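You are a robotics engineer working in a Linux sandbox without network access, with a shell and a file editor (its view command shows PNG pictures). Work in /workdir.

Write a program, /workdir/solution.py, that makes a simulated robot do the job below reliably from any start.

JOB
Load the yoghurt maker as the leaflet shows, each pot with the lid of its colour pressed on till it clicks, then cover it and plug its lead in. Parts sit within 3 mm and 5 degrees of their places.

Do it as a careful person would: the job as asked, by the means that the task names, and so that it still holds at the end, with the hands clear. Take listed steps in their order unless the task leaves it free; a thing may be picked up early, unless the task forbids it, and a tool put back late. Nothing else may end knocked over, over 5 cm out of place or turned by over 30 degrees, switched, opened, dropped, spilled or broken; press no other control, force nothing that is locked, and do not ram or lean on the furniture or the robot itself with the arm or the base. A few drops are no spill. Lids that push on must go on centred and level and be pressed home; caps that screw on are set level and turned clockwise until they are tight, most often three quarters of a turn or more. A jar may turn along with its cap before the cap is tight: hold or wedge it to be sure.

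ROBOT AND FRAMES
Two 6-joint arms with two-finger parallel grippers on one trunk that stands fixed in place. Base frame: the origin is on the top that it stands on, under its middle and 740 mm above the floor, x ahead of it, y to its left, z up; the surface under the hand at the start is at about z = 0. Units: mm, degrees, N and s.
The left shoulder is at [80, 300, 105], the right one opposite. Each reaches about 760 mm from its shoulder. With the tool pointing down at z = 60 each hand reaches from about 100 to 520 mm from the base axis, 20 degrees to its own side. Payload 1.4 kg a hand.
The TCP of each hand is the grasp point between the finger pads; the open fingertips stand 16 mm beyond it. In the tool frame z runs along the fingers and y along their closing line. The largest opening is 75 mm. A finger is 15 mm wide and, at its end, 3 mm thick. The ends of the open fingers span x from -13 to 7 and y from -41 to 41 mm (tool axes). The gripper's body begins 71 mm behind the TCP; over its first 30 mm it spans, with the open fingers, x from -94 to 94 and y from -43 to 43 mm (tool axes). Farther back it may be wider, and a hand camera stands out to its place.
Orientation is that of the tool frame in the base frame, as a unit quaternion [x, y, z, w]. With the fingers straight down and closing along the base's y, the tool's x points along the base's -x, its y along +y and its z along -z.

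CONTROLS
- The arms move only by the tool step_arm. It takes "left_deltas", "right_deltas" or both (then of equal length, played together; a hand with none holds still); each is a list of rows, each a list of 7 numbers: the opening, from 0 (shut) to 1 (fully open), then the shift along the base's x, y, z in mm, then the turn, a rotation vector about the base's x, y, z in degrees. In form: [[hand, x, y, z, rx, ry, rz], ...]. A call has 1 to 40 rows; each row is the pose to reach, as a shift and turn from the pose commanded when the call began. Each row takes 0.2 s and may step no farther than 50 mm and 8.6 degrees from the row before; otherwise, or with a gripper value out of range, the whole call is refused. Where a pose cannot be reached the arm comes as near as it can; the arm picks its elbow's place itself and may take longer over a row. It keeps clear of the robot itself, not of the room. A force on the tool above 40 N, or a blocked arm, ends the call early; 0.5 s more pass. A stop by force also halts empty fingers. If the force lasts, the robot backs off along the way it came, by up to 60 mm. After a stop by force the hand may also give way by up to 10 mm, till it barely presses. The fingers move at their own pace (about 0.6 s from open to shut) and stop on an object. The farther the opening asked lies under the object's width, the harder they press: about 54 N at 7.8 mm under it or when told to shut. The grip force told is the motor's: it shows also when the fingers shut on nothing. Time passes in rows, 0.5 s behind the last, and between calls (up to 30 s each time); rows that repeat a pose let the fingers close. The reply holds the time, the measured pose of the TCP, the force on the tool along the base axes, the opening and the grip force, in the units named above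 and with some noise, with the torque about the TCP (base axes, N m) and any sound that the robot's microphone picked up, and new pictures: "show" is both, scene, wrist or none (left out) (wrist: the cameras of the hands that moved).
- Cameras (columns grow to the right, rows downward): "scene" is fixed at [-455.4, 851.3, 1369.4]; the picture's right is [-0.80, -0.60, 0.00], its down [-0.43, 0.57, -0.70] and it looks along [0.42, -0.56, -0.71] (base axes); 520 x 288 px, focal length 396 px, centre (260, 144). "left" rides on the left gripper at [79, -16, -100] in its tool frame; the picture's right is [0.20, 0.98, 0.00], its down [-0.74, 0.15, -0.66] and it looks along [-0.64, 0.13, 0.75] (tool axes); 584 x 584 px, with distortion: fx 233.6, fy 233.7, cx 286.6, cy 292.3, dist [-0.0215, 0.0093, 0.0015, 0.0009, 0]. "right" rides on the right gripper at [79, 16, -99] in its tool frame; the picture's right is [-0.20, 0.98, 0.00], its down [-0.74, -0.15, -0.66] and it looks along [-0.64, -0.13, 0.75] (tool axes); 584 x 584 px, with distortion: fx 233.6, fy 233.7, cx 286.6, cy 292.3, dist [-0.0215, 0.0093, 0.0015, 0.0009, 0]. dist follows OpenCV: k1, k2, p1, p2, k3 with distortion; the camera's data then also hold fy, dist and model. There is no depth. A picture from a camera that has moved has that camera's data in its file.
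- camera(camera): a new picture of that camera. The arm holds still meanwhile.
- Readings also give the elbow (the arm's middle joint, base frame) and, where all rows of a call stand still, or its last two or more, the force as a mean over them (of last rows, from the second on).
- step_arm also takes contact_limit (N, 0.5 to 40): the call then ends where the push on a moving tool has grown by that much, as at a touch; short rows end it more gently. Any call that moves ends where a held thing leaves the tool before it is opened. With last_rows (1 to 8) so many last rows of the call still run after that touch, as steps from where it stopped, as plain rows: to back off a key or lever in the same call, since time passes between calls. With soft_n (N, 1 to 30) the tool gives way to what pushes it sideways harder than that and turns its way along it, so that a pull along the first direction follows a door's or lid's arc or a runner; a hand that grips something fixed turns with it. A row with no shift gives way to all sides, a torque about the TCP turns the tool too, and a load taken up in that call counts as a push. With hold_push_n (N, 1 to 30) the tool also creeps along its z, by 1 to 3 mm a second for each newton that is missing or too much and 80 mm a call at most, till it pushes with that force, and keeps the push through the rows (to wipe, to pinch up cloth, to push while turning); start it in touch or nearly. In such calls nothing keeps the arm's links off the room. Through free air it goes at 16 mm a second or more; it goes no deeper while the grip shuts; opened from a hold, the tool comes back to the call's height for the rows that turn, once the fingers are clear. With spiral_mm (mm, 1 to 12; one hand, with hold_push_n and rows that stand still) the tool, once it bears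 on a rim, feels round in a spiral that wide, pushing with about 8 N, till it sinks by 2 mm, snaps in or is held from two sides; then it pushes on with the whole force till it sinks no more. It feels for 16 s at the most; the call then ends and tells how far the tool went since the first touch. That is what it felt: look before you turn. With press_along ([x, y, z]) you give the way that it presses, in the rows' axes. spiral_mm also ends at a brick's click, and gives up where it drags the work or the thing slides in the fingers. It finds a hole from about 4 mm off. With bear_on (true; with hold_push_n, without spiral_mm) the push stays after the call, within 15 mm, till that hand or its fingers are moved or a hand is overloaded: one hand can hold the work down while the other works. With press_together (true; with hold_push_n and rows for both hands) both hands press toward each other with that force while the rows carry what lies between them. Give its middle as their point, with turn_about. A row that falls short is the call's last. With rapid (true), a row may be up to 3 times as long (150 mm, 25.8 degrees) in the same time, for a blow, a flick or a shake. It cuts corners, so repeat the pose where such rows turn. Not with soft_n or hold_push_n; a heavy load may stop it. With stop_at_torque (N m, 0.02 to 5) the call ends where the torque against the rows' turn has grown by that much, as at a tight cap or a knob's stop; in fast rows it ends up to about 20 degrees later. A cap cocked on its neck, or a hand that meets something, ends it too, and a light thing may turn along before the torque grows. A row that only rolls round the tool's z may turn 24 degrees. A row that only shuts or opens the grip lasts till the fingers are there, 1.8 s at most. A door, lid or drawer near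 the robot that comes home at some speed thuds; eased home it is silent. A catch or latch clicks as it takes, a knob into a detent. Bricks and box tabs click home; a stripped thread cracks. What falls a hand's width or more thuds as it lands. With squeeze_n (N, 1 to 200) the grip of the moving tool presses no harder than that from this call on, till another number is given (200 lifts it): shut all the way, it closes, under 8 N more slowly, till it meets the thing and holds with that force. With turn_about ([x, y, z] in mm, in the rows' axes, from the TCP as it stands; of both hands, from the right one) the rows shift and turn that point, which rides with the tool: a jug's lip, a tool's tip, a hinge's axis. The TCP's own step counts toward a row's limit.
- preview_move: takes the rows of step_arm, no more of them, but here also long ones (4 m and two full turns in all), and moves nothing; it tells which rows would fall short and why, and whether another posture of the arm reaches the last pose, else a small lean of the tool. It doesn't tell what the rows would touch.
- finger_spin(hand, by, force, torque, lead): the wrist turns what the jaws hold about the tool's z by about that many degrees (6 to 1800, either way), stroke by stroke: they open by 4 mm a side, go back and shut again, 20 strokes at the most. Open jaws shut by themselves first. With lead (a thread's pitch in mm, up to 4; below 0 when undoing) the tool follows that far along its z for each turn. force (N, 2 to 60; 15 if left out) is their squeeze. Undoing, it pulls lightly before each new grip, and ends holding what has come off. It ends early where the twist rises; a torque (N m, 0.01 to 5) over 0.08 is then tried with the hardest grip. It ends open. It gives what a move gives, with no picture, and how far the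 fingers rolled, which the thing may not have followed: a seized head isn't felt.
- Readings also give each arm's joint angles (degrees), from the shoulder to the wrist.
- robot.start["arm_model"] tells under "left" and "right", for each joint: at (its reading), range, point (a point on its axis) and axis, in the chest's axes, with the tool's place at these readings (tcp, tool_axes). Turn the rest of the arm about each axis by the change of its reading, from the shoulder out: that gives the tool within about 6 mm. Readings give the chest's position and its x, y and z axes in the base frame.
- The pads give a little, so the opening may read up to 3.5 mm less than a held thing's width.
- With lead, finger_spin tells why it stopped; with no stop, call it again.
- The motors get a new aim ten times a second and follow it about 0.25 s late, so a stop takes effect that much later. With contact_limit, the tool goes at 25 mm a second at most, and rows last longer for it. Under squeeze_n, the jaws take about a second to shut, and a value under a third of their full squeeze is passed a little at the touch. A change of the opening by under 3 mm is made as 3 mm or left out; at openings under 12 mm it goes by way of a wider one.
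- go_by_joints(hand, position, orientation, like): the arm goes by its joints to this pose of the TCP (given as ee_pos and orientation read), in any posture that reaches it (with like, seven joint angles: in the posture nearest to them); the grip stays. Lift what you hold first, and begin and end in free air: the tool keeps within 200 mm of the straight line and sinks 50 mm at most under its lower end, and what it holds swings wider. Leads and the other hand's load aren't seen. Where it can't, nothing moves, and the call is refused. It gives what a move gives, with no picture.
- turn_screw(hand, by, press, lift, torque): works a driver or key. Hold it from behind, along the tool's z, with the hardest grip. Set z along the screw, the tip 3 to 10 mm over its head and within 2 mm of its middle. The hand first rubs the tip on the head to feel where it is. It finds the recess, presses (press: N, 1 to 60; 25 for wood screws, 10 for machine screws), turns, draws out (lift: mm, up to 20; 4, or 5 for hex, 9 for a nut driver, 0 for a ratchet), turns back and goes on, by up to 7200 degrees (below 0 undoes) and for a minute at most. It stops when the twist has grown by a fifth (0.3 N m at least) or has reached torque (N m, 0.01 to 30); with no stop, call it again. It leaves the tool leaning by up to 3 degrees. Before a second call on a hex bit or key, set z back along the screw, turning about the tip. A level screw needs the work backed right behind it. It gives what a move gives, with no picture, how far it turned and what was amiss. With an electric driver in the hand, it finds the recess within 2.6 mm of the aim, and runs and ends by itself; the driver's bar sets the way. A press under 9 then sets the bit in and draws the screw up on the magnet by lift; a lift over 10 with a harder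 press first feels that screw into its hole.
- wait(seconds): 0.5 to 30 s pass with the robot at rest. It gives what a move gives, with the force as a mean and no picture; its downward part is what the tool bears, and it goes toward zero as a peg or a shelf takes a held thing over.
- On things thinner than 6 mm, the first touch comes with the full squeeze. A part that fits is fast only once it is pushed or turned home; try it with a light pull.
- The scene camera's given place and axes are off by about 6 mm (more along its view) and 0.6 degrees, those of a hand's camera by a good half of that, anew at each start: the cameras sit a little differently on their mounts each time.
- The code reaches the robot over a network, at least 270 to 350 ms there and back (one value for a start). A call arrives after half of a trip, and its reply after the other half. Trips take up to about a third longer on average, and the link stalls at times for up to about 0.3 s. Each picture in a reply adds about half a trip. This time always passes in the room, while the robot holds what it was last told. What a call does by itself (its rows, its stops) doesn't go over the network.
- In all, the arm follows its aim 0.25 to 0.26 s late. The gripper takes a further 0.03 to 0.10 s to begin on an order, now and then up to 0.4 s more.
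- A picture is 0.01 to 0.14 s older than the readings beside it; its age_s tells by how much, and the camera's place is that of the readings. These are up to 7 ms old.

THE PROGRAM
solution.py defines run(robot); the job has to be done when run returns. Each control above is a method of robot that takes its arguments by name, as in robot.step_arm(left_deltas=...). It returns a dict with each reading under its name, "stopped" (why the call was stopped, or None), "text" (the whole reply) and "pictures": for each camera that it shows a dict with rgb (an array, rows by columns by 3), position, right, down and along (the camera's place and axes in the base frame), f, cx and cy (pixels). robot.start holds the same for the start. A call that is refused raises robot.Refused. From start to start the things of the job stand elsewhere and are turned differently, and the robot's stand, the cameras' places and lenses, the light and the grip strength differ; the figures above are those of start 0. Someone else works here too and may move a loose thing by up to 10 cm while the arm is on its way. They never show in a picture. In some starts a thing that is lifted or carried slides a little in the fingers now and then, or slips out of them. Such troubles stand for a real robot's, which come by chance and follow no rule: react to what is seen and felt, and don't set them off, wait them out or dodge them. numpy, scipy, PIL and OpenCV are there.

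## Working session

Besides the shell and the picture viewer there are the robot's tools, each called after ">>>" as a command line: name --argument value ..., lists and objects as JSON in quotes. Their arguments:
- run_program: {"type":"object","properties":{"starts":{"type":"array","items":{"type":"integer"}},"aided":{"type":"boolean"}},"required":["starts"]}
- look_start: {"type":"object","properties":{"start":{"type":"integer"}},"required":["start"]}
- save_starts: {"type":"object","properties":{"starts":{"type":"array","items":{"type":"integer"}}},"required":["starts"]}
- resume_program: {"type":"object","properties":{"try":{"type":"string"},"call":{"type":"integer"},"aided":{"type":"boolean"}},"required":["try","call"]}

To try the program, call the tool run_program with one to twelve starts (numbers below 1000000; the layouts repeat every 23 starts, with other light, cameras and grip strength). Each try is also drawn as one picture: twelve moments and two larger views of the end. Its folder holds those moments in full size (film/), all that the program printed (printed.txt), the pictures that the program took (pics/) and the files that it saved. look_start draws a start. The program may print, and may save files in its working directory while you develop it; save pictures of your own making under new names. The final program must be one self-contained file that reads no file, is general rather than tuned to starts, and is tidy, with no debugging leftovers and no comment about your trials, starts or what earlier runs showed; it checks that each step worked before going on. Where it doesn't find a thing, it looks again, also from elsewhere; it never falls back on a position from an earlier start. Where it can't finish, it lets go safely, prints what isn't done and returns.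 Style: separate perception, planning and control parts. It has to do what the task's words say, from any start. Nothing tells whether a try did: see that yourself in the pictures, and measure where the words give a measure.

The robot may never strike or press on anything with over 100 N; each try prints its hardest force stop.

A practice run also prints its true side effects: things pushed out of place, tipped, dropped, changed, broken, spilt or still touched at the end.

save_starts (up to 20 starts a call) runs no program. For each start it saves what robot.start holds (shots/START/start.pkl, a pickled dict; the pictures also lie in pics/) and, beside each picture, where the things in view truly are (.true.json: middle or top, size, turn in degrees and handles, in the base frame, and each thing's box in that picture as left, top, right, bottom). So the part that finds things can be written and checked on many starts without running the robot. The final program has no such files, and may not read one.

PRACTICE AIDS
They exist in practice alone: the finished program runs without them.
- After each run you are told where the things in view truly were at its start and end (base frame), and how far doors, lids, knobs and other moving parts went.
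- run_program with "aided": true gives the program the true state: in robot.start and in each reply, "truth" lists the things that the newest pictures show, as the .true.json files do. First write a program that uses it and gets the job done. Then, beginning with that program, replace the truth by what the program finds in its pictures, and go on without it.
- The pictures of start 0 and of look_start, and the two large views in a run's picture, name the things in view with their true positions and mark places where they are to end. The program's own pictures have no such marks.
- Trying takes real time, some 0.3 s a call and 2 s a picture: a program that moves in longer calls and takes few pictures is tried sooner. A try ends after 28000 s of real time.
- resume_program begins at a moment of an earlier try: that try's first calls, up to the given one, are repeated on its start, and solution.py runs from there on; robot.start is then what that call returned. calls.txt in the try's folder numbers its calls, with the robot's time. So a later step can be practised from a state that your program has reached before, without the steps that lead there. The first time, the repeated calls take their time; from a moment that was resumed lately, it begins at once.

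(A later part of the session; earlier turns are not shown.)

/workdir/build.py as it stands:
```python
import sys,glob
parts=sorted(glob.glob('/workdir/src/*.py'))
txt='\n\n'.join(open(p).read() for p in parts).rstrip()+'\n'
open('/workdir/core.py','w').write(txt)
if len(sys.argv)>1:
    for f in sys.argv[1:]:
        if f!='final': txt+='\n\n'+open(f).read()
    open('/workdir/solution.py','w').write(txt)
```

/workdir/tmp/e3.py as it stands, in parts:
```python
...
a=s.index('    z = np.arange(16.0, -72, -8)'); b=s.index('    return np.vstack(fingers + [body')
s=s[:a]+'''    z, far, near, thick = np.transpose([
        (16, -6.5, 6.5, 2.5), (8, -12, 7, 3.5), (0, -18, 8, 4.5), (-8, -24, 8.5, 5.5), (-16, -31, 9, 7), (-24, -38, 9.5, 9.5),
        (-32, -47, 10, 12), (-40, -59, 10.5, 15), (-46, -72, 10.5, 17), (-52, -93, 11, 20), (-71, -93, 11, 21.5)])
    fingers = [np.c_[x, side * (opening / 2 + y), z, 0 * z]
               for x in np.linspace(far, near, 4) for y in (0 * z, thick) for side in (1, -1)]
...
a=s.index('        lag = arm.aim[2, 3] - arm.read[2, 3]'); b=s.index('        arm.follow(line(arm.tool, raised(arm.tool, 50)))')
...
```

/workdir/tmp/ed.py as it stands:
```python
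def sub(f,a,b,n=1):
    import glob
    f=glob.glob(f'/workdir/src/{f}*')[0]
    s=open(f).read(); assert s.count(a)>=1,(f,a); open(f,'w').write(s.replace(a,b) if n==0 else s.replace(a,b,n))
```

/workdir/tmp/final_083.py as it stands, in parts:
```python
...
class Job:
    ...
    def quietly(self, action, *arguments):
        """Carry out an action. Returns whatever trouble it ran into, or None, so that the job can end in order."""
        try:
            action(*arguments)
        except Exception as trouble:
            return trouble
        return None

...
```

>>> run_program --starts '[168,169,170,171,172,173,174,175,176,177]' --aided false

```text
start 168: the program ran to its end; ended at 1380 s after 744 calls; force stops 0; side effects: none; picture: runs/084_start168/film.png
truly, at the start (base frame, mm): yoghurt maker middle [396.0, 180.0, 26.0], turned -135.0 degrees; plain yoghurt pot middle [318.0, -160.0, 32.0], turned -103.0 degrees; damson yoghurt pot middle [184.0, 212.0, 32.0], turned 165.0 degrees; quince yoghurt pot middle [221.0, 94.0, 32.0], turned -159.0 degrees; damson yoghurt pot middle [86.0, -82.0, 32.0], turned -55.0 degrees; quince yoghurt pot middle [29.0, 103.0, 32.0], turned 154.0 degrees; quince yoghurt pot middle [304.0, -29.0, 32.0], turned -100.0 degrees; clear cover middle [752.0, 298.0, 42.0], turned -136.0 degrees; white pot lid middle [540.0, 694.0, 8.0], turned -22.0 degrees; purple pot lid middle [593.0, 391.0, 8.0], turned 68.0 degrees; yellow pot lid middle [318.0, 345.0, 8.0], turned -51.0 degrees; purple pot lid middle [651.0, 505.0, 8.0], turned 123.0 degrees; yellow pot lid middle [390.0, -78.0, 8.0], turned -95.0 degrees; purple pot lid middle [592.0, 104.0, 8.0], turned -11.0 degrees; yellow pot lid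 middle [471.0, 499.0, 8.0], turned 29.0 degrees; lead plug middle [464.0, 356.0, 8.0], turned 45.0 degrees
truly, at the end (base frame, mm): yoghurt maker middle [396.0, 180.0, 26.0], turned -135.0 degrees; plain yoghurt pot middle [393.0, 172.0, 56.0], turned -64.0 degrees; damson yoghurt pot middle [461.0, 155.0, 56.0], turned 147.0 degrees; quince yoghurt pot middle [323.0, 192.0, 56.0], turned -143.0 degrees; damson yoghurt pot middle [373.0, 243.0, 56.0], turned -2.0 degrees; quince yoghurt pot middle [442.0, 224.0, 56.0], turned -42.0 degrees; clear cover middle [393.0, 172.0, 86.0], turned -159.0 degrees; white pot lid middle [393.0, 172.0, 84.0], turned -97.0 degrees; purple pot lid middle [373.0, 243.0, 84.0], turned 17.0 degrees; yellow pot lid middle [442.0, 224.0, 84.0], turned -102.0 degrees; purple pot lid middle [461.0, 155.0, 84.0], turned 83.0 degrees; yellow pot lid middle [411.0, 104.0, 84.0], turned -89.0 degrees; purple pot lid middle [342.0, 122.0, 84.0], turned -38.0 degrees; yellow pot lid middle [323.0, 192.0, 84.0], turned -36.0 degrees; lead plug middle [497.0, 277.0, 23.0], turned 135.0 degrees; succulent middle [194.0, -435.0, 53.0], turned 3.0 degrees
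The maker is loaded, covered and plugged in.

start 169: the program ran to its end; ended at 1684 s after 824 calls; force stops 0; side effects: none; picture: runs/084_start169/film.png
truly, at the start (base frame, mm): yoghurt maker middle [411.0, -295.0, 26.0], turned -176.0 degrees; plain yoghurt pot middle [533.0, -651.0, 32.0], turned -86.0 degrees; damson yoghurt pot middle [353.0, -511.0, 32.0], turned -98.0 degrees; quince yoghurt pot middle [403.0, -626.0, 32.0], turned -72.0 degrees; damson yoghurt pot middle [131.0, -606.0, 32.0], turned 72.0 degrees; quince yoghurt pot middle [243.0, -659.0, 32.0], turned 65.0 degrees; damson yoghurt pot middle [487.0, -574.0, 32.0], turned -94.0 degrees; quince yoghurt pot middle [452.0, -482.0, 32.0], turned -27.0 degrees; clear cover middle [511.0, 25.0, 42.0], turned -94.0 degrees; white pot lid middle [475.0, 211.0, 8.0], turned 138.0 degrees; purple pot lid middle [340.0, 46.0, 8.0], turned -78.0 degrees; yellow pot lid middle [131.0, -399.0, 8.0], turned 96.0 degrees; purple pot lid middle [182.0, 90.0, 8.0], turned -15.0 degrees; yellow pot lid middle [344.0, 189.0, 8.0], turned 80.0 degrees; lead plug middle [277.0, -120.0, 8.0], turned 90.0 degrees; cactus middle [645.0, 290.0, 81.0], turned -56.0 degrees
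truly, at the end (base frame, mm): yoghurt maker middle [401.0, -295.0, 26.0], turned -85.0 degrees; plain yoghurt pot middle [405.0, -302.0, 56.0], turned -50.0 degrees; damson yoghurt pot middle [339.0, -272.0, 56.0], turned -57.0 degrees; quince yoghurt pot middle [470.0, -332.0, 56.0], turned -18.0 degrees; damson yoghurt pot middle [411.0, -374.0, 56.0], turned 108.0 degrees; quince yoghurt pot middle [346.0, -344.0, 56.0], turned 135.0 degrees; damson yoghurt pot middle [463.0, -260.0, 56.0], turned -54.0 degrees; quince yoghurt pot middle [398.0, -230.0, 56.0], turned 10.0 degrees; clear cover middle [405.0, -301.0, 86.0], turned -131.0 degrees; white pot lid middle [405.0, -302.0, 84.0], turned 17.0 degrees; purple pot lid middle [463.0, -260.0, 84.0], turned -101.0 degrees; yellow pot lid middle [398.0, -230.0, 84.0], turned -106.0 degrees; purple pot lid middle [411.0, -374.0, 84.0], turned -170.0 degrees; yellow pot lid middle [470.0, -332.0, 84.0], turned 107.0 degrees; purple pot lid middle [339.0, -272.0, 84.0], turned -83.0 degrees; yellow pot lid middle [346.0, -344.0, 84.0], turned 25.0 degrees
The maker is loaded, covered and plugged in.

start 170: the program ran to its end; ended at 1430 s after 779 calls; force stops 0; side effects: none; picture: runs/084_start170/film.png
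truly, at the start (base frame, mm): yoghurt maker middle [396.0, 110.0, 26.0], turned -135.0 degrees; plain yoghurt pot middle [109.0, 110.0, 32.0], turned -56.0 degrees; damson yoghurt pot middle [291.0, -62.0, 32.0], turned 173.0 degrees; quince yoghurt pot middle [222.0, 211.0, 32.0], turned 41.0 degrees; damson yoghurt pot middle [514.0, -17.0, 32.0], turned -114.0 degrees; quince yoghurt pot middle [138.0, 5.0, 32.0], turned -174.0 degrees; damson yoghurt pot middle [196.0, -99.0, 32.0], turned -152.0 degrees; quince yoghurt pot middle [49.0, -88.0, 32.0], turned -69.0 degrees; clear cover middle [769.0, 231.0, 42.0], turned -129.0 degrees; white pot lid middle [323.0, 357.0, 8.0], turned 145.0 degrees; purple pot lid middle [579.0, 367.0, 8.0], turned -170.0 degrees; yellow pot lid middle [435.0, 488.0, 8.0], turned 160.0 degrees; purple pot lid middle [494.0, 588.0, 8.0], turned 84.0 degrees; yellow pot lid middle [331.0, -174.0, 8.0], turned 150.0 degrees; purple pot lid middle [664.0, 406.0, 8.0], turned 48.0 degrees; yellow pot lid middle [678.0, 576.0, 8.0], turned -106.0 degrees
truly, at the end (base frame, mm): yoghurt maker middle [396.0, 110.0, 26.0], turned -135.0 degrees; plain yoghurt pot middle [391.0, 103.0, 56.0], turned -11.0 degrees; damson yoghurt pot middle [462.0, 83.0, 56.0], turned -165.0 degrees; quince yoghurt pot middle [324.0, 120.0, 56.0], turned -9.0 degrees; quince yoghurt pot middle [442.0, 153.0, 56.0], turned -90.0 degrees; damson yoghurt pot middle [373.0, 172.0, 56.0], turned -118.0 degrees; quince yoghurt pot middle [412.0, 32.0, 56.0], turned -94.0 degrees; clear cover middle [394.0, 102.0, 86.0], turned -154.0 degrees; white pot lid middle [391.0, 103.0, 84.0], turned 86.0 degrees; purple pot lid middle [341.0, 52.0, 84.0],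 turned 141.0 degrees; yellow pot lid middle [442.0, 153.0, 84.0], turned 81.0 degrees; purple pot lid middle [373.0, 172.0, 84.0], turned 28.0 degrees; yellow pot lid middle [324.0, 120.0, 84.0], turned -169.0 degrees; purple pot lid middle [462.0, 83.0, 84.0], turned -5.0 degrees; yellow pot lid middle [412.0, 32.0, 84.0], turned -177.0 degrees; lead plug middle [497.0, 207.0, 23.0], turned 135.0 degrees
The maker is loaded, covered and plugged in.

start 171: the program ran to its end; ended at 1174 s after 627 calls; force stops 0; side effects: none; picture: runs/084_start171/film.png
truly, at the start (base frame, mm): yoghurt maker middle [352.0, -292.0, 26.0], turned -90.0 degrees; plain yoghurt pot middle [152.0, -487.0, 32.0], turned 11.0 degrees; damson yoghurt pot middle [169.0, -310.0, 32.0], turned 91.0 degrees; quince yoghurt pot middle [407.0, -480.0, 32.0], turned 51.0 degrees; damson yoghurt pot middle [491.0, -627.0, 32.0], turned 115.0 degrees; quince yoghurt pot middle [74.0, -573.0, 32.0], turned -100.0 degrees; damson yoghurt pot middle [538.0, -536.0, 32.0], turned -105.0 degrees; quince yoghurt pot middle [548.0, -245.0, 32.0], turned 21.0 degrees; clear cover middle [521.0, 30.0, 42.0], turned -94.0 degrees; white pot lid middle [331.0, 276.0, 8.0], turned -127.0 degrees; purple pot lid middle [73.0, 136.0, 8.0], turned -176.0 degrees; yellow pot lid middle [252.0, -51.0, 8.0], turned -83.0 degrees; yellow pot lid middle [267.0, -700.0, 8.0], turned -163.0 degrees; purple pot lid middle [138.0, -158.0, 8.0], turned 68.0 degrees; yellow pot lid middle [345.0, 91.0, 8.0], turned -96.0 degrees; lead plug middle [277.0, -120.0, 8.0], turned 90.0 degrees
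truly, at the end (base frame, mm): yoghurt maker middle [353.0, -293.0, 26.0], turned -90.0 degrees; plain yoghurt pot middle [356.0, -301.0, 56.0], turned 72.0 degrees; damson yoghurt pot middle [354.0, -372.0, 56.0], turned 153.0 degrees; quince yoghurt pot middle [293.0, -336.0, 56.0], turned -8.0 degrees; quince yoghurt pot middle [417.0, -336.0, 56.0], turned 9.0 degrees; clear cover middle [356.0, -299.0, 86.0], turned -130.0 degrees; white pot lid middle [356.0, -301.0, 84.0], turned 171.0 degrees; purple pot lid middle [417.0, -264.0, 84.0], turned 73.0 degrees; yellow pot lid middle [293.0, -336.0, 84.0], turned -127.0 degrees; purple pot lid middle [292.0, -265.0, 84.0], turned -134.0 degrees; yellow pot lid middle [355.0, -229.0, 84.0], turned -103.0 degrees; purple pot lid middle [354.0, -372.0, 84.0], turned -2.0 degrees; yellow pot lid middle [417.0, -336.0, 84.0], turned -155.0 degrees
The maker is loaded, covered and plugged in.

start 172: the program ran to its end; ended at 1294 s after 709 calls; force stops 0; side effects: none; picture: runs/084_start172/film.png
truly, at the start (base frame, mm): yoghurt maker middle [352.0, -292.0, 26.0], turned -90.0 degrees; plain yoghurt pot middle [494.0, -510.0, 32.0], turned -171.0 degrees; damson yoghurt pot middle [286.0, -485.0, 32.0], turned 113.0 degrees; quince yoghurt pot middle [153.0, -444.0, 32.0], turned -16.0 degrees; damson yoghurt pot middle [583.0, -641.0, 32.0], turned 98.0 degrees; quince yoghurt pot middle [205.0, -616.0, 32.0], turned -87.0 degrees; damson yoghurt pot middle [372.0, -700.0, 32.0], turned 150.0 degrees; quince yoghurt pot middle [390.0, -547.0, 32.0], turned 150.0 degrees; clear cover middle [543.0, 47.0, 42.0], turned -90.0 degrees; white pot lid middle [298.0, 54.0,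 8.0], turned -75.0 degrees; purple pot lid middle [257.0, 216.0, 8.0], turned 38.0 degrees; yellow pot lid middle [154.0, -120.0, 8.0], turned 151.0 degrees; purple pot lid middle [401.0, 245.0, 8.0], turned -167.0 degrees; yellow pot lid middle [88.0, -598.0, 8.0], turned 75.0 degrees; purple pot lid middle [283.0, -36.0, 8.0], turned -93.0 degrees; yellow pot lid middle [104.0, 56.0, 8.0], turned 72.0 degrees
truly, at the end (base frame, mm): yoghurt maker middle [353.0, -293.0, 26.0], turned -90.0 degrees; plain yoghurt pot middle [355.0, -301.0, 56.0], turned -144.0 degrees; damson yoghurt pot middle [292.0, -264.0, 56.0], turned 161.0 degrees; quince yoghurt pot middle [417.0, -336.0, 56.0], turned 66.0 degrees; damson yoghurt pot middle [417.0, -264.0, 56.0], turned 137.0 degrees; quince yoghurt pot middle [292.0, -335.0, 56.0], turned -16.0 degrees; damson yoghurt pot middle [356.0, -372.0, 56.0], turned 143.0 degrees; quince yoghurt pot middle [355.0, -228.0, 56.0], turned -174.0 degrees; clear cover middle [357.0, -300.0, 86.0], turned -125.0 degrees; white pot lid middle [355.0, -301.0, 84.0], turned -131.0 degrees; purple pot lid middle [356.0, -372.0, 84.0], turned -31.0 degrees; yellow pot lid middle [292.0, -335.0, 84.0], turned 110.0 degrees; purple pot lid middle [417.0, -264.0, 84.0], turned 76.0 degrees; yellow pot lid middle [355.0, -228.0, 84.0], turned 158.0 degrees; purple pot lid middle [292.0, -264.0, 84.0], turned -134.0 degrees; yellow pot lid middle [417.0, -336.0, 84.0], turned -17.0 degrees
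The maker is loaded, covered and plugged in.

start 173: the program ran to its end; ended at 1323 s after 731 calls; force stops 0; side effects: none; picture: runs/084_start173/film.png
truly, at the start (base frame, mm): yoghurt maker middle [375.0, 252.0, 26.0], turned 89.0 degrees; plain yoghurt pot middle [506.0, 68.0, 32.0], turned 91.0 degrees; damson yoghurt pot middle [174.0, 257.0, 32.0], turned 162.0 degrees; quince yoghurt pot middle [238.0, 43.0, 32.0], turned 152.0 degrees; damson yoghurt pot middle [393.0, 63.0, 32.0], turned -155.0 degrees; quince yoghurt pot middle [88.0, 137.0, 32.0], turned -119.0 degrees; damson yoghurt pot middle [416.0, -188.0, 32.0], turned -125.0 degrees; quince yoghurt pot middle [449.0, -20.0, 32.0], turned 91.0 degrees; clear cover middle [491.0, 586.0, 42.0], turned -87.0 degrees; white pot lid middle [233.0, 635.0, 8.0], turned -91.0 degrees; purple pot lid middle [208.0, 795.0, 8.0], turned -47.0 degrees; yellow pot lid middle [122.0, 501.0, 8.0], turned -63.0 degrees; purple pot lid middle [5.0, 604.0, 8.0], turned -144.0 degrees; yellow pot lid middle [120.0, -155.0, 8.0], turned 103.0 degrees; purple pot lid middle [298.0, 498.0, 8.0], turned -75.0 degrees; yellow pot lid middle [359.0, 792.0, 8.0], turned -147.0 degrees
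truly, at the end (base frame, mm): yoghurt maker middle [380.0, 270.0, 26.0], turned -59.0 degrees; damson yoghurt pot middle [314.0, 262.0, 56.0], turned 141.0 degrees; damson yoghurt pot middle [420.0, 328.0, 56.0], turned -99.0 degrees; clear cover middle [388.0, 265.0, 86.0], turned -129.0 degrees; purple pot lid middle [420.0, 328.0, 84.0], turned -117.0 degrees; yellow pot lid middle [349.0, 326.0, 84.0], turned -120.0 degrees; purple pot lid middle [314.0, 262.0, 84.0], turned 104.0 degrees; yellow pot lid middle [458.0, 267.0, 84.0], turned -163.0 degrees; lead plug middle [309.0, 391.0, 22.0], turned -148.0 degrees; black lead middle [547.0, 556.0, 16.0]
The maker is loaded, covered and plugged in.

start 174: the program ran to its end; ended at 1564 s after 848 calls; force stops 0; side effects: none; picture: runs/084_start174/film.png
truly, at the start (base frame, mm): yoghurt maker middle [396.0, 180.0, 26.0], turned -135.0 degrees; plain yoghurt pot middle [109.0, -18.0, 32.0], turned 49.0 degrees; damson yoghurt pot middle [209.0, 76.0, 32.0], turned 75.0 degrees; quince yoghurt pot middle [287.0, -27.0, 32.0], turned -60.0 degrees; damson yoghurt pot middle [523.0, 57.0, 32.0], turned 28.0 degrees; quince yoghurt pot middle [95.0, 122.0, 32.0], turned 38.0 degrees; damson yoghurt pot middle [161.0, -87.0, 32.0], turned 83.0 degrees; quince yoghurt pot middle [351.0, -112.0, 32.0], turned -12.0 degrees; clear cover middle [784.0, 320.0, 42.0], turned -128.0 degrees; white pot lid middle [647.0, 422.0, 8.0], turned -139.0 degrees; purple pot lid middle [646.0, 613.0, 8.0], turned -18.0 degrees; yellow pot lid middle [466.0, 490.0, 8.0], turned -171.0 degrees; purple pot lid middle [279.0, 393.0, 8.0], turned -70.0 degrees; yellow pot lid middle [257.0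, -162.0, 8.0], turned -117.0 degrees; purple pot lid middle [520.0, 403.0, 8.0], turned -116.0 degrees; yellow pot lid middle [706.0, 527.0, 8.0], turned 108.0 degrees
truly, at the end (base frame, mm): yoghurt maker middle [397.0, 173.0, 26.0], turned -112.0 degrees; plain yoghurt pot middle [397.0, 165.0, 56.0], turned 108.0 degrees; damson yoghurt pot middle [370.0, 99.0, 56.0], turned 113.0 degrees; quince yoghurt pot middle [422.0, 232.0, 56.0], turned -32.0 degrees; damson yoghurt pot middle [468.0, 176.0, 56.0], turned 54.0 degrees; quince yoghurt pot middle [325.0, 155.0, 56.0], turned 54.0 degrees; damson yoghurt pot middle [351.0, 222.0, 56.0], turned 142.0 degrees; quince yoghurt pot middle [442.0, 109.0, 56.0], turned 17.0 degrees; clear cover middle [397.0, 166.0, 86.0], turned -165.0 degrees; white pot lid middle [397.0, 165.0, 84.0], turned 174.0 degrees; purple pot lid middle [468.0, 176.0, 84.0], turned -59.0 degrees; yellow pot lid middle [422.0, 232.0, 84.0], turned 140.0 degrees; purple pot lid middle [351.0, 222.0, 84.0], turned -107.0 degrees; yellow pot lid middle [325.0, 155.0, 84.0], turned -79.0 degrees; purple pot lid middle [370.0, 99.0, 84.0], turned -145.0 degrees; yellow pot lid middle [442.0, 109.0, 84.0], turned 127.0 degrees
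The maker is loaded, covered and plugged in.

start 175: the program ran to its end; ended at 1394 s after 774 calls; force stops 0; side effects: none; picture: runs/084_start175/film.png
truly, at the start (base frame, mm): yoghurt maker middle [396.0, 180.0, 26.0], turned -135.0 degrees; plain yoghurt pot middle [146.0, 33.0, 32.0], turned 18.0 degrees; damson yoghurt pot middle [274.0, 321.0, 32.0], turned -57.0 degrees; quince yoghurt pot middle [232.0, -117.0, 32.0], turned -51.0 degrees; damson yoghurt pot middle [349.0, -127.0, 32.0], turned 47.0 degrees; quince yoghurt pot middle [269.0, 56.0, 32.0], turned 51.0 degrees; damson yoghurt pot middle [148.0, 151.0, 32.0], turned -60.0 degrees; quince yoghurt pot middle [428.0, -35.0, 32.0], turned 15.0 degrees; clear cover middle [756.0, 323.0, 42.0], turned -118.0 degrees; white pot lid middle [628.0, 468.0, 8.0], turned -66.0 degrees; purple pot lid middle [676.0, 587.0, 8.0], turned 135.0 degrees; yellow pot lid middle [381.0, 400.0, 8.0], turned -35.0 degrees; purple pot lid middle [582.0, 642.0, 8.0], turned -78.0 degrees; yellow pot lid middle [99.0, -148.0, 8.0], turned -131.0 degrees; purple pot lid middle [351.0, 583.0, 8.0], turned 145.0 degrees; yellow pot lid middle [492.0, 522.0, 8.0], turned -113.0 degrees
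truly, at the end (base frame, mm): yoghurt maker middle [395.0, 183.0, 26.0], turned -131.0 degrees; plain yoghurt pot middle [392.0, 175.0, 56.0], turned 67.0 degrees; damson yoghurt pot middle [367.0, 243.0, 56.0], turned -105.0 degrees; quince yoghurt pot middle [320.0, 189.0, 56.0], turned -22.0 degrees; damson yoghurt pot middle [463.0, 161.0, 56.0], turned 83.0 degrees; quince yoghurt pot middle [438.0, 229.0, 56.0], turned 60.0 degrees; damson yoghurt pot middle [345.0, 120.0, 56.0], turned -64.0 degrees; quince yoghurt pot middle [415.0, 108.0, 56.0], turned 13.0 degrees; clear cover middle [393.0, 176.0, 86.0], turned -141.0 degrees; white pot lid middle [392.0, 175.0, 84.0], turned -118.0 degrees; purple pot lid middle [463.0, 161.0, 84.0], turned 70.0 degrees; yellow pot lid middle [438.0, 229.0, 84.0], turned -92.0 degrees; purple pot lid middle [345.0, 120.0, 84.0], turned -142.0 degrees; yellow pot lid middle [415.0, 108.0, 84.0], turned -74.0 degrees; purple pot lid middle [367.0, 243.0, 84.0], turned 60.0 degrees; yellow pot lid middle [320.0, 189.0, 84.0], turned -178.0 degrees
The maker is loaded, covered and plugged in.

start 176: the program ran to its end; ended at 1508 s after 733 calls; force stops 0; side effects: none; picture: runs/084_start176/film.png
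truly, at the start (base frame, mm): yoghurt maker middle [352.0, -292.0, 26.0], turned -90.0 degrees; plain yoghurt pot middle [536.0, -409.0, 32.0], turned 123.0 degrees; damson yoghurt pot middle [360.0, -554.0, 32.0], turned -113.0 degrees; quince yoghurt pot middle [459.0, -586.0, 32.0], turned -12.0 degrees; damson yoghurt pot middle [407.0, -703.0, 32.0], turned 42.0 degrees; quince yoghurt pot middle [171.0, -498.0, 32.0], turned 54.0 degrees; damson yoghurt pot middle [251.0, -767.0, 32.0], turned 162.0 degrees; quince yoghurt pot middle [543.0, -516.0, 32.0], turned -117.0 degrees; clear cover middle [521.0, 58.0, 42.0], turned -101.0 degrees; white pot lid middle [165.0, -154.0, 8.0], turned -150.0 degrees; purple pot lid middle [225.0, 130.0, 8.0], turned -27.0 degrees; yellow pot lid middle [162.0, -271.0, 8.0], turned -134.0 degrees; purple pot lid middle [258.0, -30.0, 8.0], turned 155.0 degrees; yellow pot lid middle [438.0, -474.0, 8.0], turned -94.0 degrees; purple pot lid middle [341.0, -12.0, 8.0], turned -88.0 degrees; yellow pot lid middle [338.0, 104.0, 8.0], turned 24.0 degrees
truly, at the end (base frame, mm): yoghurt maker middle [353.0, -293.0, 26.0], turned -90.0 degrees; plain yoghurt pot middle [354.0, -300.0, 56.0], turned 135.0 degrees; damson yoghurt pot middle [292.0, -264.0, 56.0], turned -64.0 degrees; quince yoghurt pot middle [293.0, -335.0, 56.0], turned 31.0 degrees; damson yoghurt pot middle [417.0, -264.0, 56.0], turned 100.0 degrees; quince yoghurt pot middle [355.0, -229.0, 56.0], turned 112.0 degrees; damson yoghurt pot middle [355.0, -372.0, 56.0], turned 170.0 degrees; quince yoghurt pot middle [417.0, -336.0, 56.0], turned -103.0 degrees; clear cover middle [356.0, -300.0, 86.0], turned -138.0 degrees; white pot lid middle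 [354.0, -300.0, 84.0], turned -173.0 degrees; purple pot lid middle [417.0, -264.0, 84.0], turned -90.0 degrees; yellow pot lid middle [417.0, -336.0, 84.0], turned 70.0 degrees; purple pot lid middle [292.0, -264.0, 84.0], turned 110.0 degrees; yellow pot lid middle [355.0, -229.0, 84.0], turned -86.0 degrees; purple pot lid middle [355.0, -372.0, 84.0], turned -177.0 degrees; yellow pot lid middle [293.0, -335.0, 84.0], turned -25.0 degrees
The maker is loaded, covered and plugged in.

start 177: the program ran to its end; ended at 1193 s after 625 calls; force stops 0; side effects: none; picture: runs/084_start177/film.png
truly, at the start (base frame, mm): yoghurt maker middle [352.0, -292.0, 26.0], turned -90.0 degrees; plain yoghurt pot middle [127.0, -432.0, 32.0], turned 57.0 degrees; damson yoghurt pot middle [165.0, -727.0, 32.0], turned 35.0 degrees; quince yoghurt pot middle [524.0, -377.0, 32.0], turned -88.0 degrees; damson yoghurt pot middle [408.0, -709.0, 32.0], turned -37.0 degrees; quince yoghurt pot middle [427.0, -464.0, 32.0], turned -94.0 degrees; damson yoghurt pot middle [169.0, -605.0, 32.0], turned 163.0 degrees; quince yoghurt pot middle [321.0, -490.0, 32.0], turned 25.0 degrees; clear cover middle [529.0, 72.0, 42.0], turned -72.0 degrees; white pot lid middle [322.0, 55.0, 8.0], turned -75.0 degrees; purple pot lid middle [165.0, 184.0, 8.0], turned -89.0 degrees; purple pot lid middle [173.0, -145.0, 8.0], turned 130.0 degrees; yellow pot lid middle [511.0, -599.0, 8.0], turned -22.0 degrees; purple pot lid middle [134.0, -39.0, 8.0], turned -150.0 degrees; yellow pot lid middle [265.0, 156.0, 8.0], turned 179.0 degrees; cactus middle [645.0, 290.0, 81.0], turned -56.0 degrees
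truly, at the end (base frame, mm): yoghurt maker middle [353.0, -293.0, 26.0], turned -90.0 degrees; damson yoghurt pot middle [354.0, -373.0, 56.0], turned 53.0 degrees; quince yoghurt pot middle [417.0, -337.0, 56.0], turned -85.0 degrees; quince yoghurt pot middle [293.0, -337.0, 56.0], turned -63.0 degrees; quince yoghurt pot middle [355.0, -229.0, 56.0], turned 60.0 degrees; clear cover middle [357.0, -300.0, 86.0], turned -111.0 degrees; white pot lid middle [354.0, -300.0, 84.0], turned -128.0 degrees; purple pot lid middle [417.0, -264.0, 84.0], turned -162.0 degrees; yellow pot lid middle [355.0, -229.0, 84.0], turned -148.0 degrees; purple pot lid middle [354.0, -373.0, 84.0], turned 47.0 degrees; yellow pot lid middle [417.0, -337.0, 84.0], turned 6.0 degrees; yellow pot lid middle [293.0, -337.0, 84.0], turned 118.0 degrees; lead plug middle [355.0, -153.0, 23.0], turned -180.0 degrees
The maker is loaded, covered and plugged in.
```

```bash
cd /workdir && ls runs/084_start169 runs/084_start169/film; ls runs/084_start169/pics | tail -6; tail -12 runs/084_start169/calls.txt | cut -c1-260; for s in 168 169 170 171 172 173 174 175 176 177; do echo $s $(grep -ci "snap\|click" runs/084_start$s/calls.txt) $(grep -ci "thud" runs/084_start$s/calls.txt) $(grep -ci "left the tool\|slipped\|held thing" runs/084_start$s/calls.txt); done
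```

```text
runs/084_start169:
calls.txt
film
film.png
pics
printed.txt
solution.py

runs/084_start169/film:
00_0s.png
01_36s.png
02_122s.png
03_170s.png
04_273s.png
05_378s.png
06_591s.png
07_820s.png
08_1010s.png
09_1181s.png
10_1475s.png
11_1684s.png
858_right.json
858_right.png
862_right.json
862_right.png
883_right.json
883_right.png
813 1655.9 s step_arm
814 1657.6 s step_arm
815 1659.2 s step_arm
816 1661.1 s step_arm
817 1663.0 s step_arm
818 1666.0 s step_arm
819 1669.0 s step_arm
820 1670.4 s step_arm
821 1672.0 s step_arm
822 1673.1 s step_arm
823 1682.2 s step_arm
824 1683.5 s step_arm
168 0 0 0
169 0 0 0
170 0 0 0
171 0 0 0
172 0 0 0
173 0 0 0
174 0 0 0
175 0 0 0
176 0 0 0
177 0 0 0
```

View /workdir/runs/084_start169/film.png

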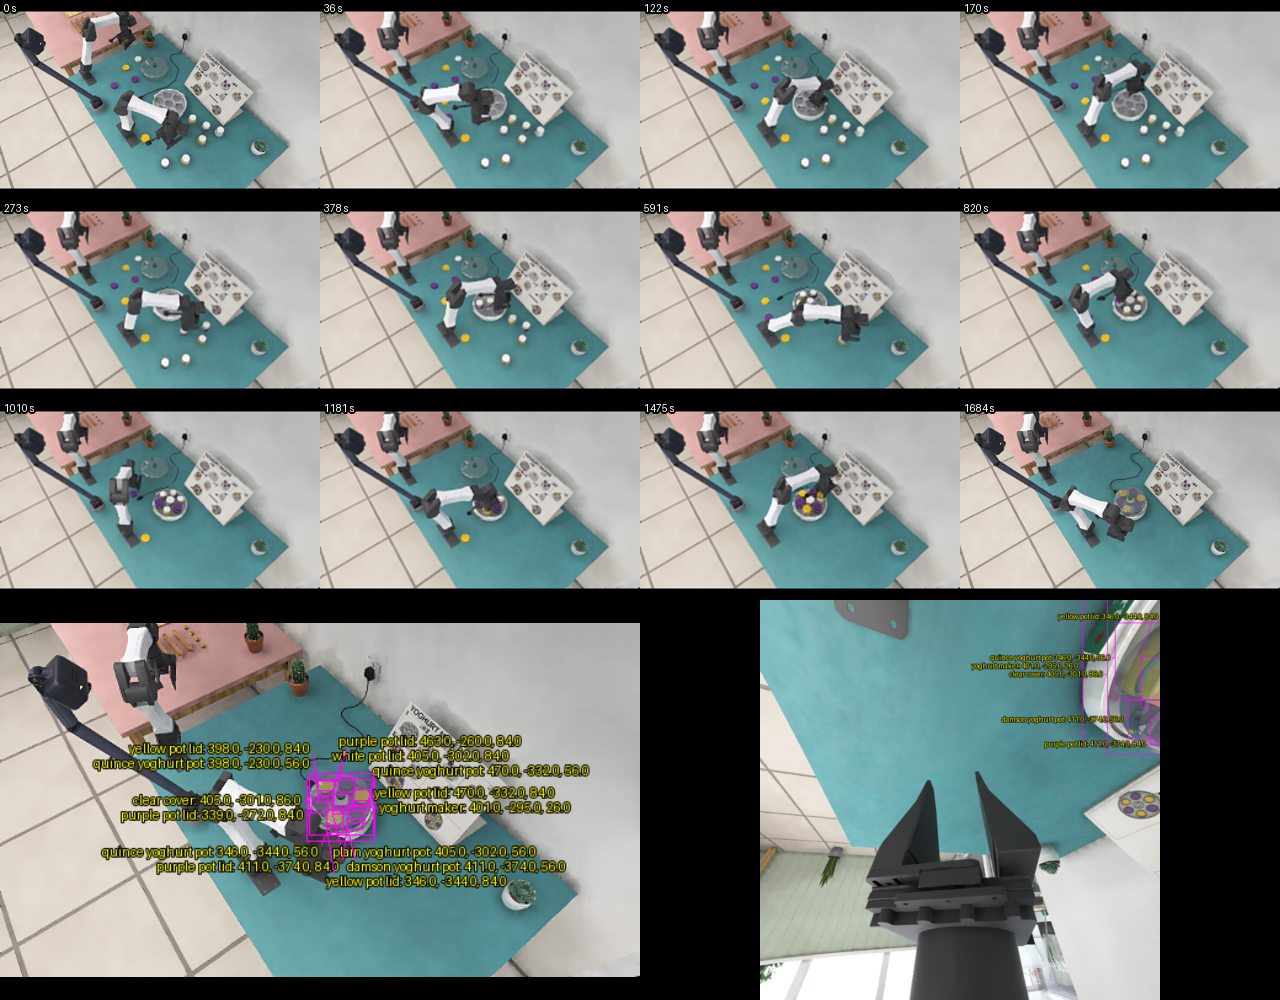

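```bash
cd /workdir && cat > tmp/ends.py <<'E'
import cv2,glob,sys,numpy as np
ims=[]
for d in sorted(glob.glob(f'runs/{sys.argv[1]}_*')):
    f=max(glob.glob(d+'/pics/*.png'),key=lambda f:int(f.split('/')[-1].split('_')[0]))
    im=cv2.imread(f)[::-1,::-1][120:400,150:430]; im=cv2.resize(im,(380,380),interpolation=cv2.INTER_CUBIC)
    cv2.putText(im,d.split('start')[1],(4,20),0,.7,(0,0,255),2); ims.append(im)
while len(ims)%4: ims.append(ims[0]*0)
cv2.imwrite('tmp/a.png',np.vstack([np.hstack(ims[i:i+4]) for i in range(0,len(ims),4)]))
E
./py tmp/ends.py 084 || python3 tmp/ends.py 084; cat py
```

```text
#!/bin/bash
rm -f /workdir/tmp/a.png
OMP_NUM_THREADS=1 OPENBLAS_NUM_THREADS=1 PYTHONPATH=/workdir:$PYTHONPATH exec python3 "$@"
```

View /workdir/tmp/a.png

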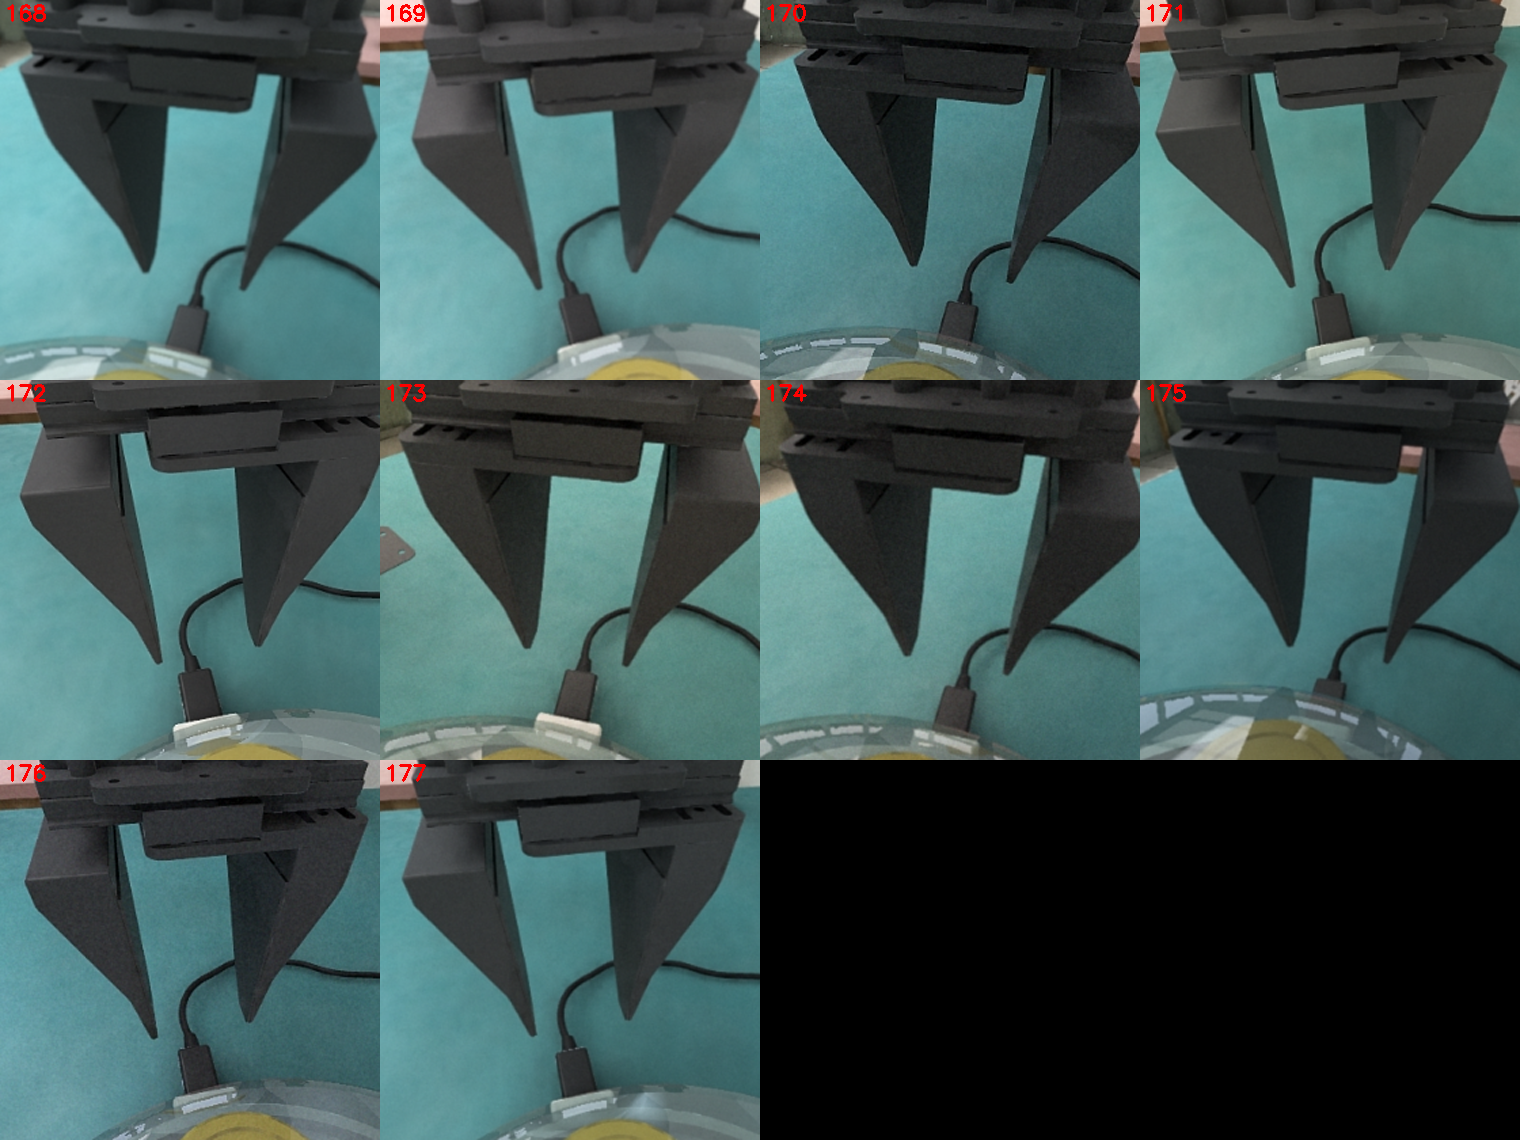

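```bash
cd /workdir && PYTHONPATH=tmp python3 - <<'E'
from ed import sub
sub('80','''            if trouble is None:
                break
            self.quietly(self.handler.recover)''','''            if trouble is None:
                break
            print(f"Setback: {trouble}.")
            self.quietly(self.handler.recover)''')
E
./mk
```

```text
(no output)
```

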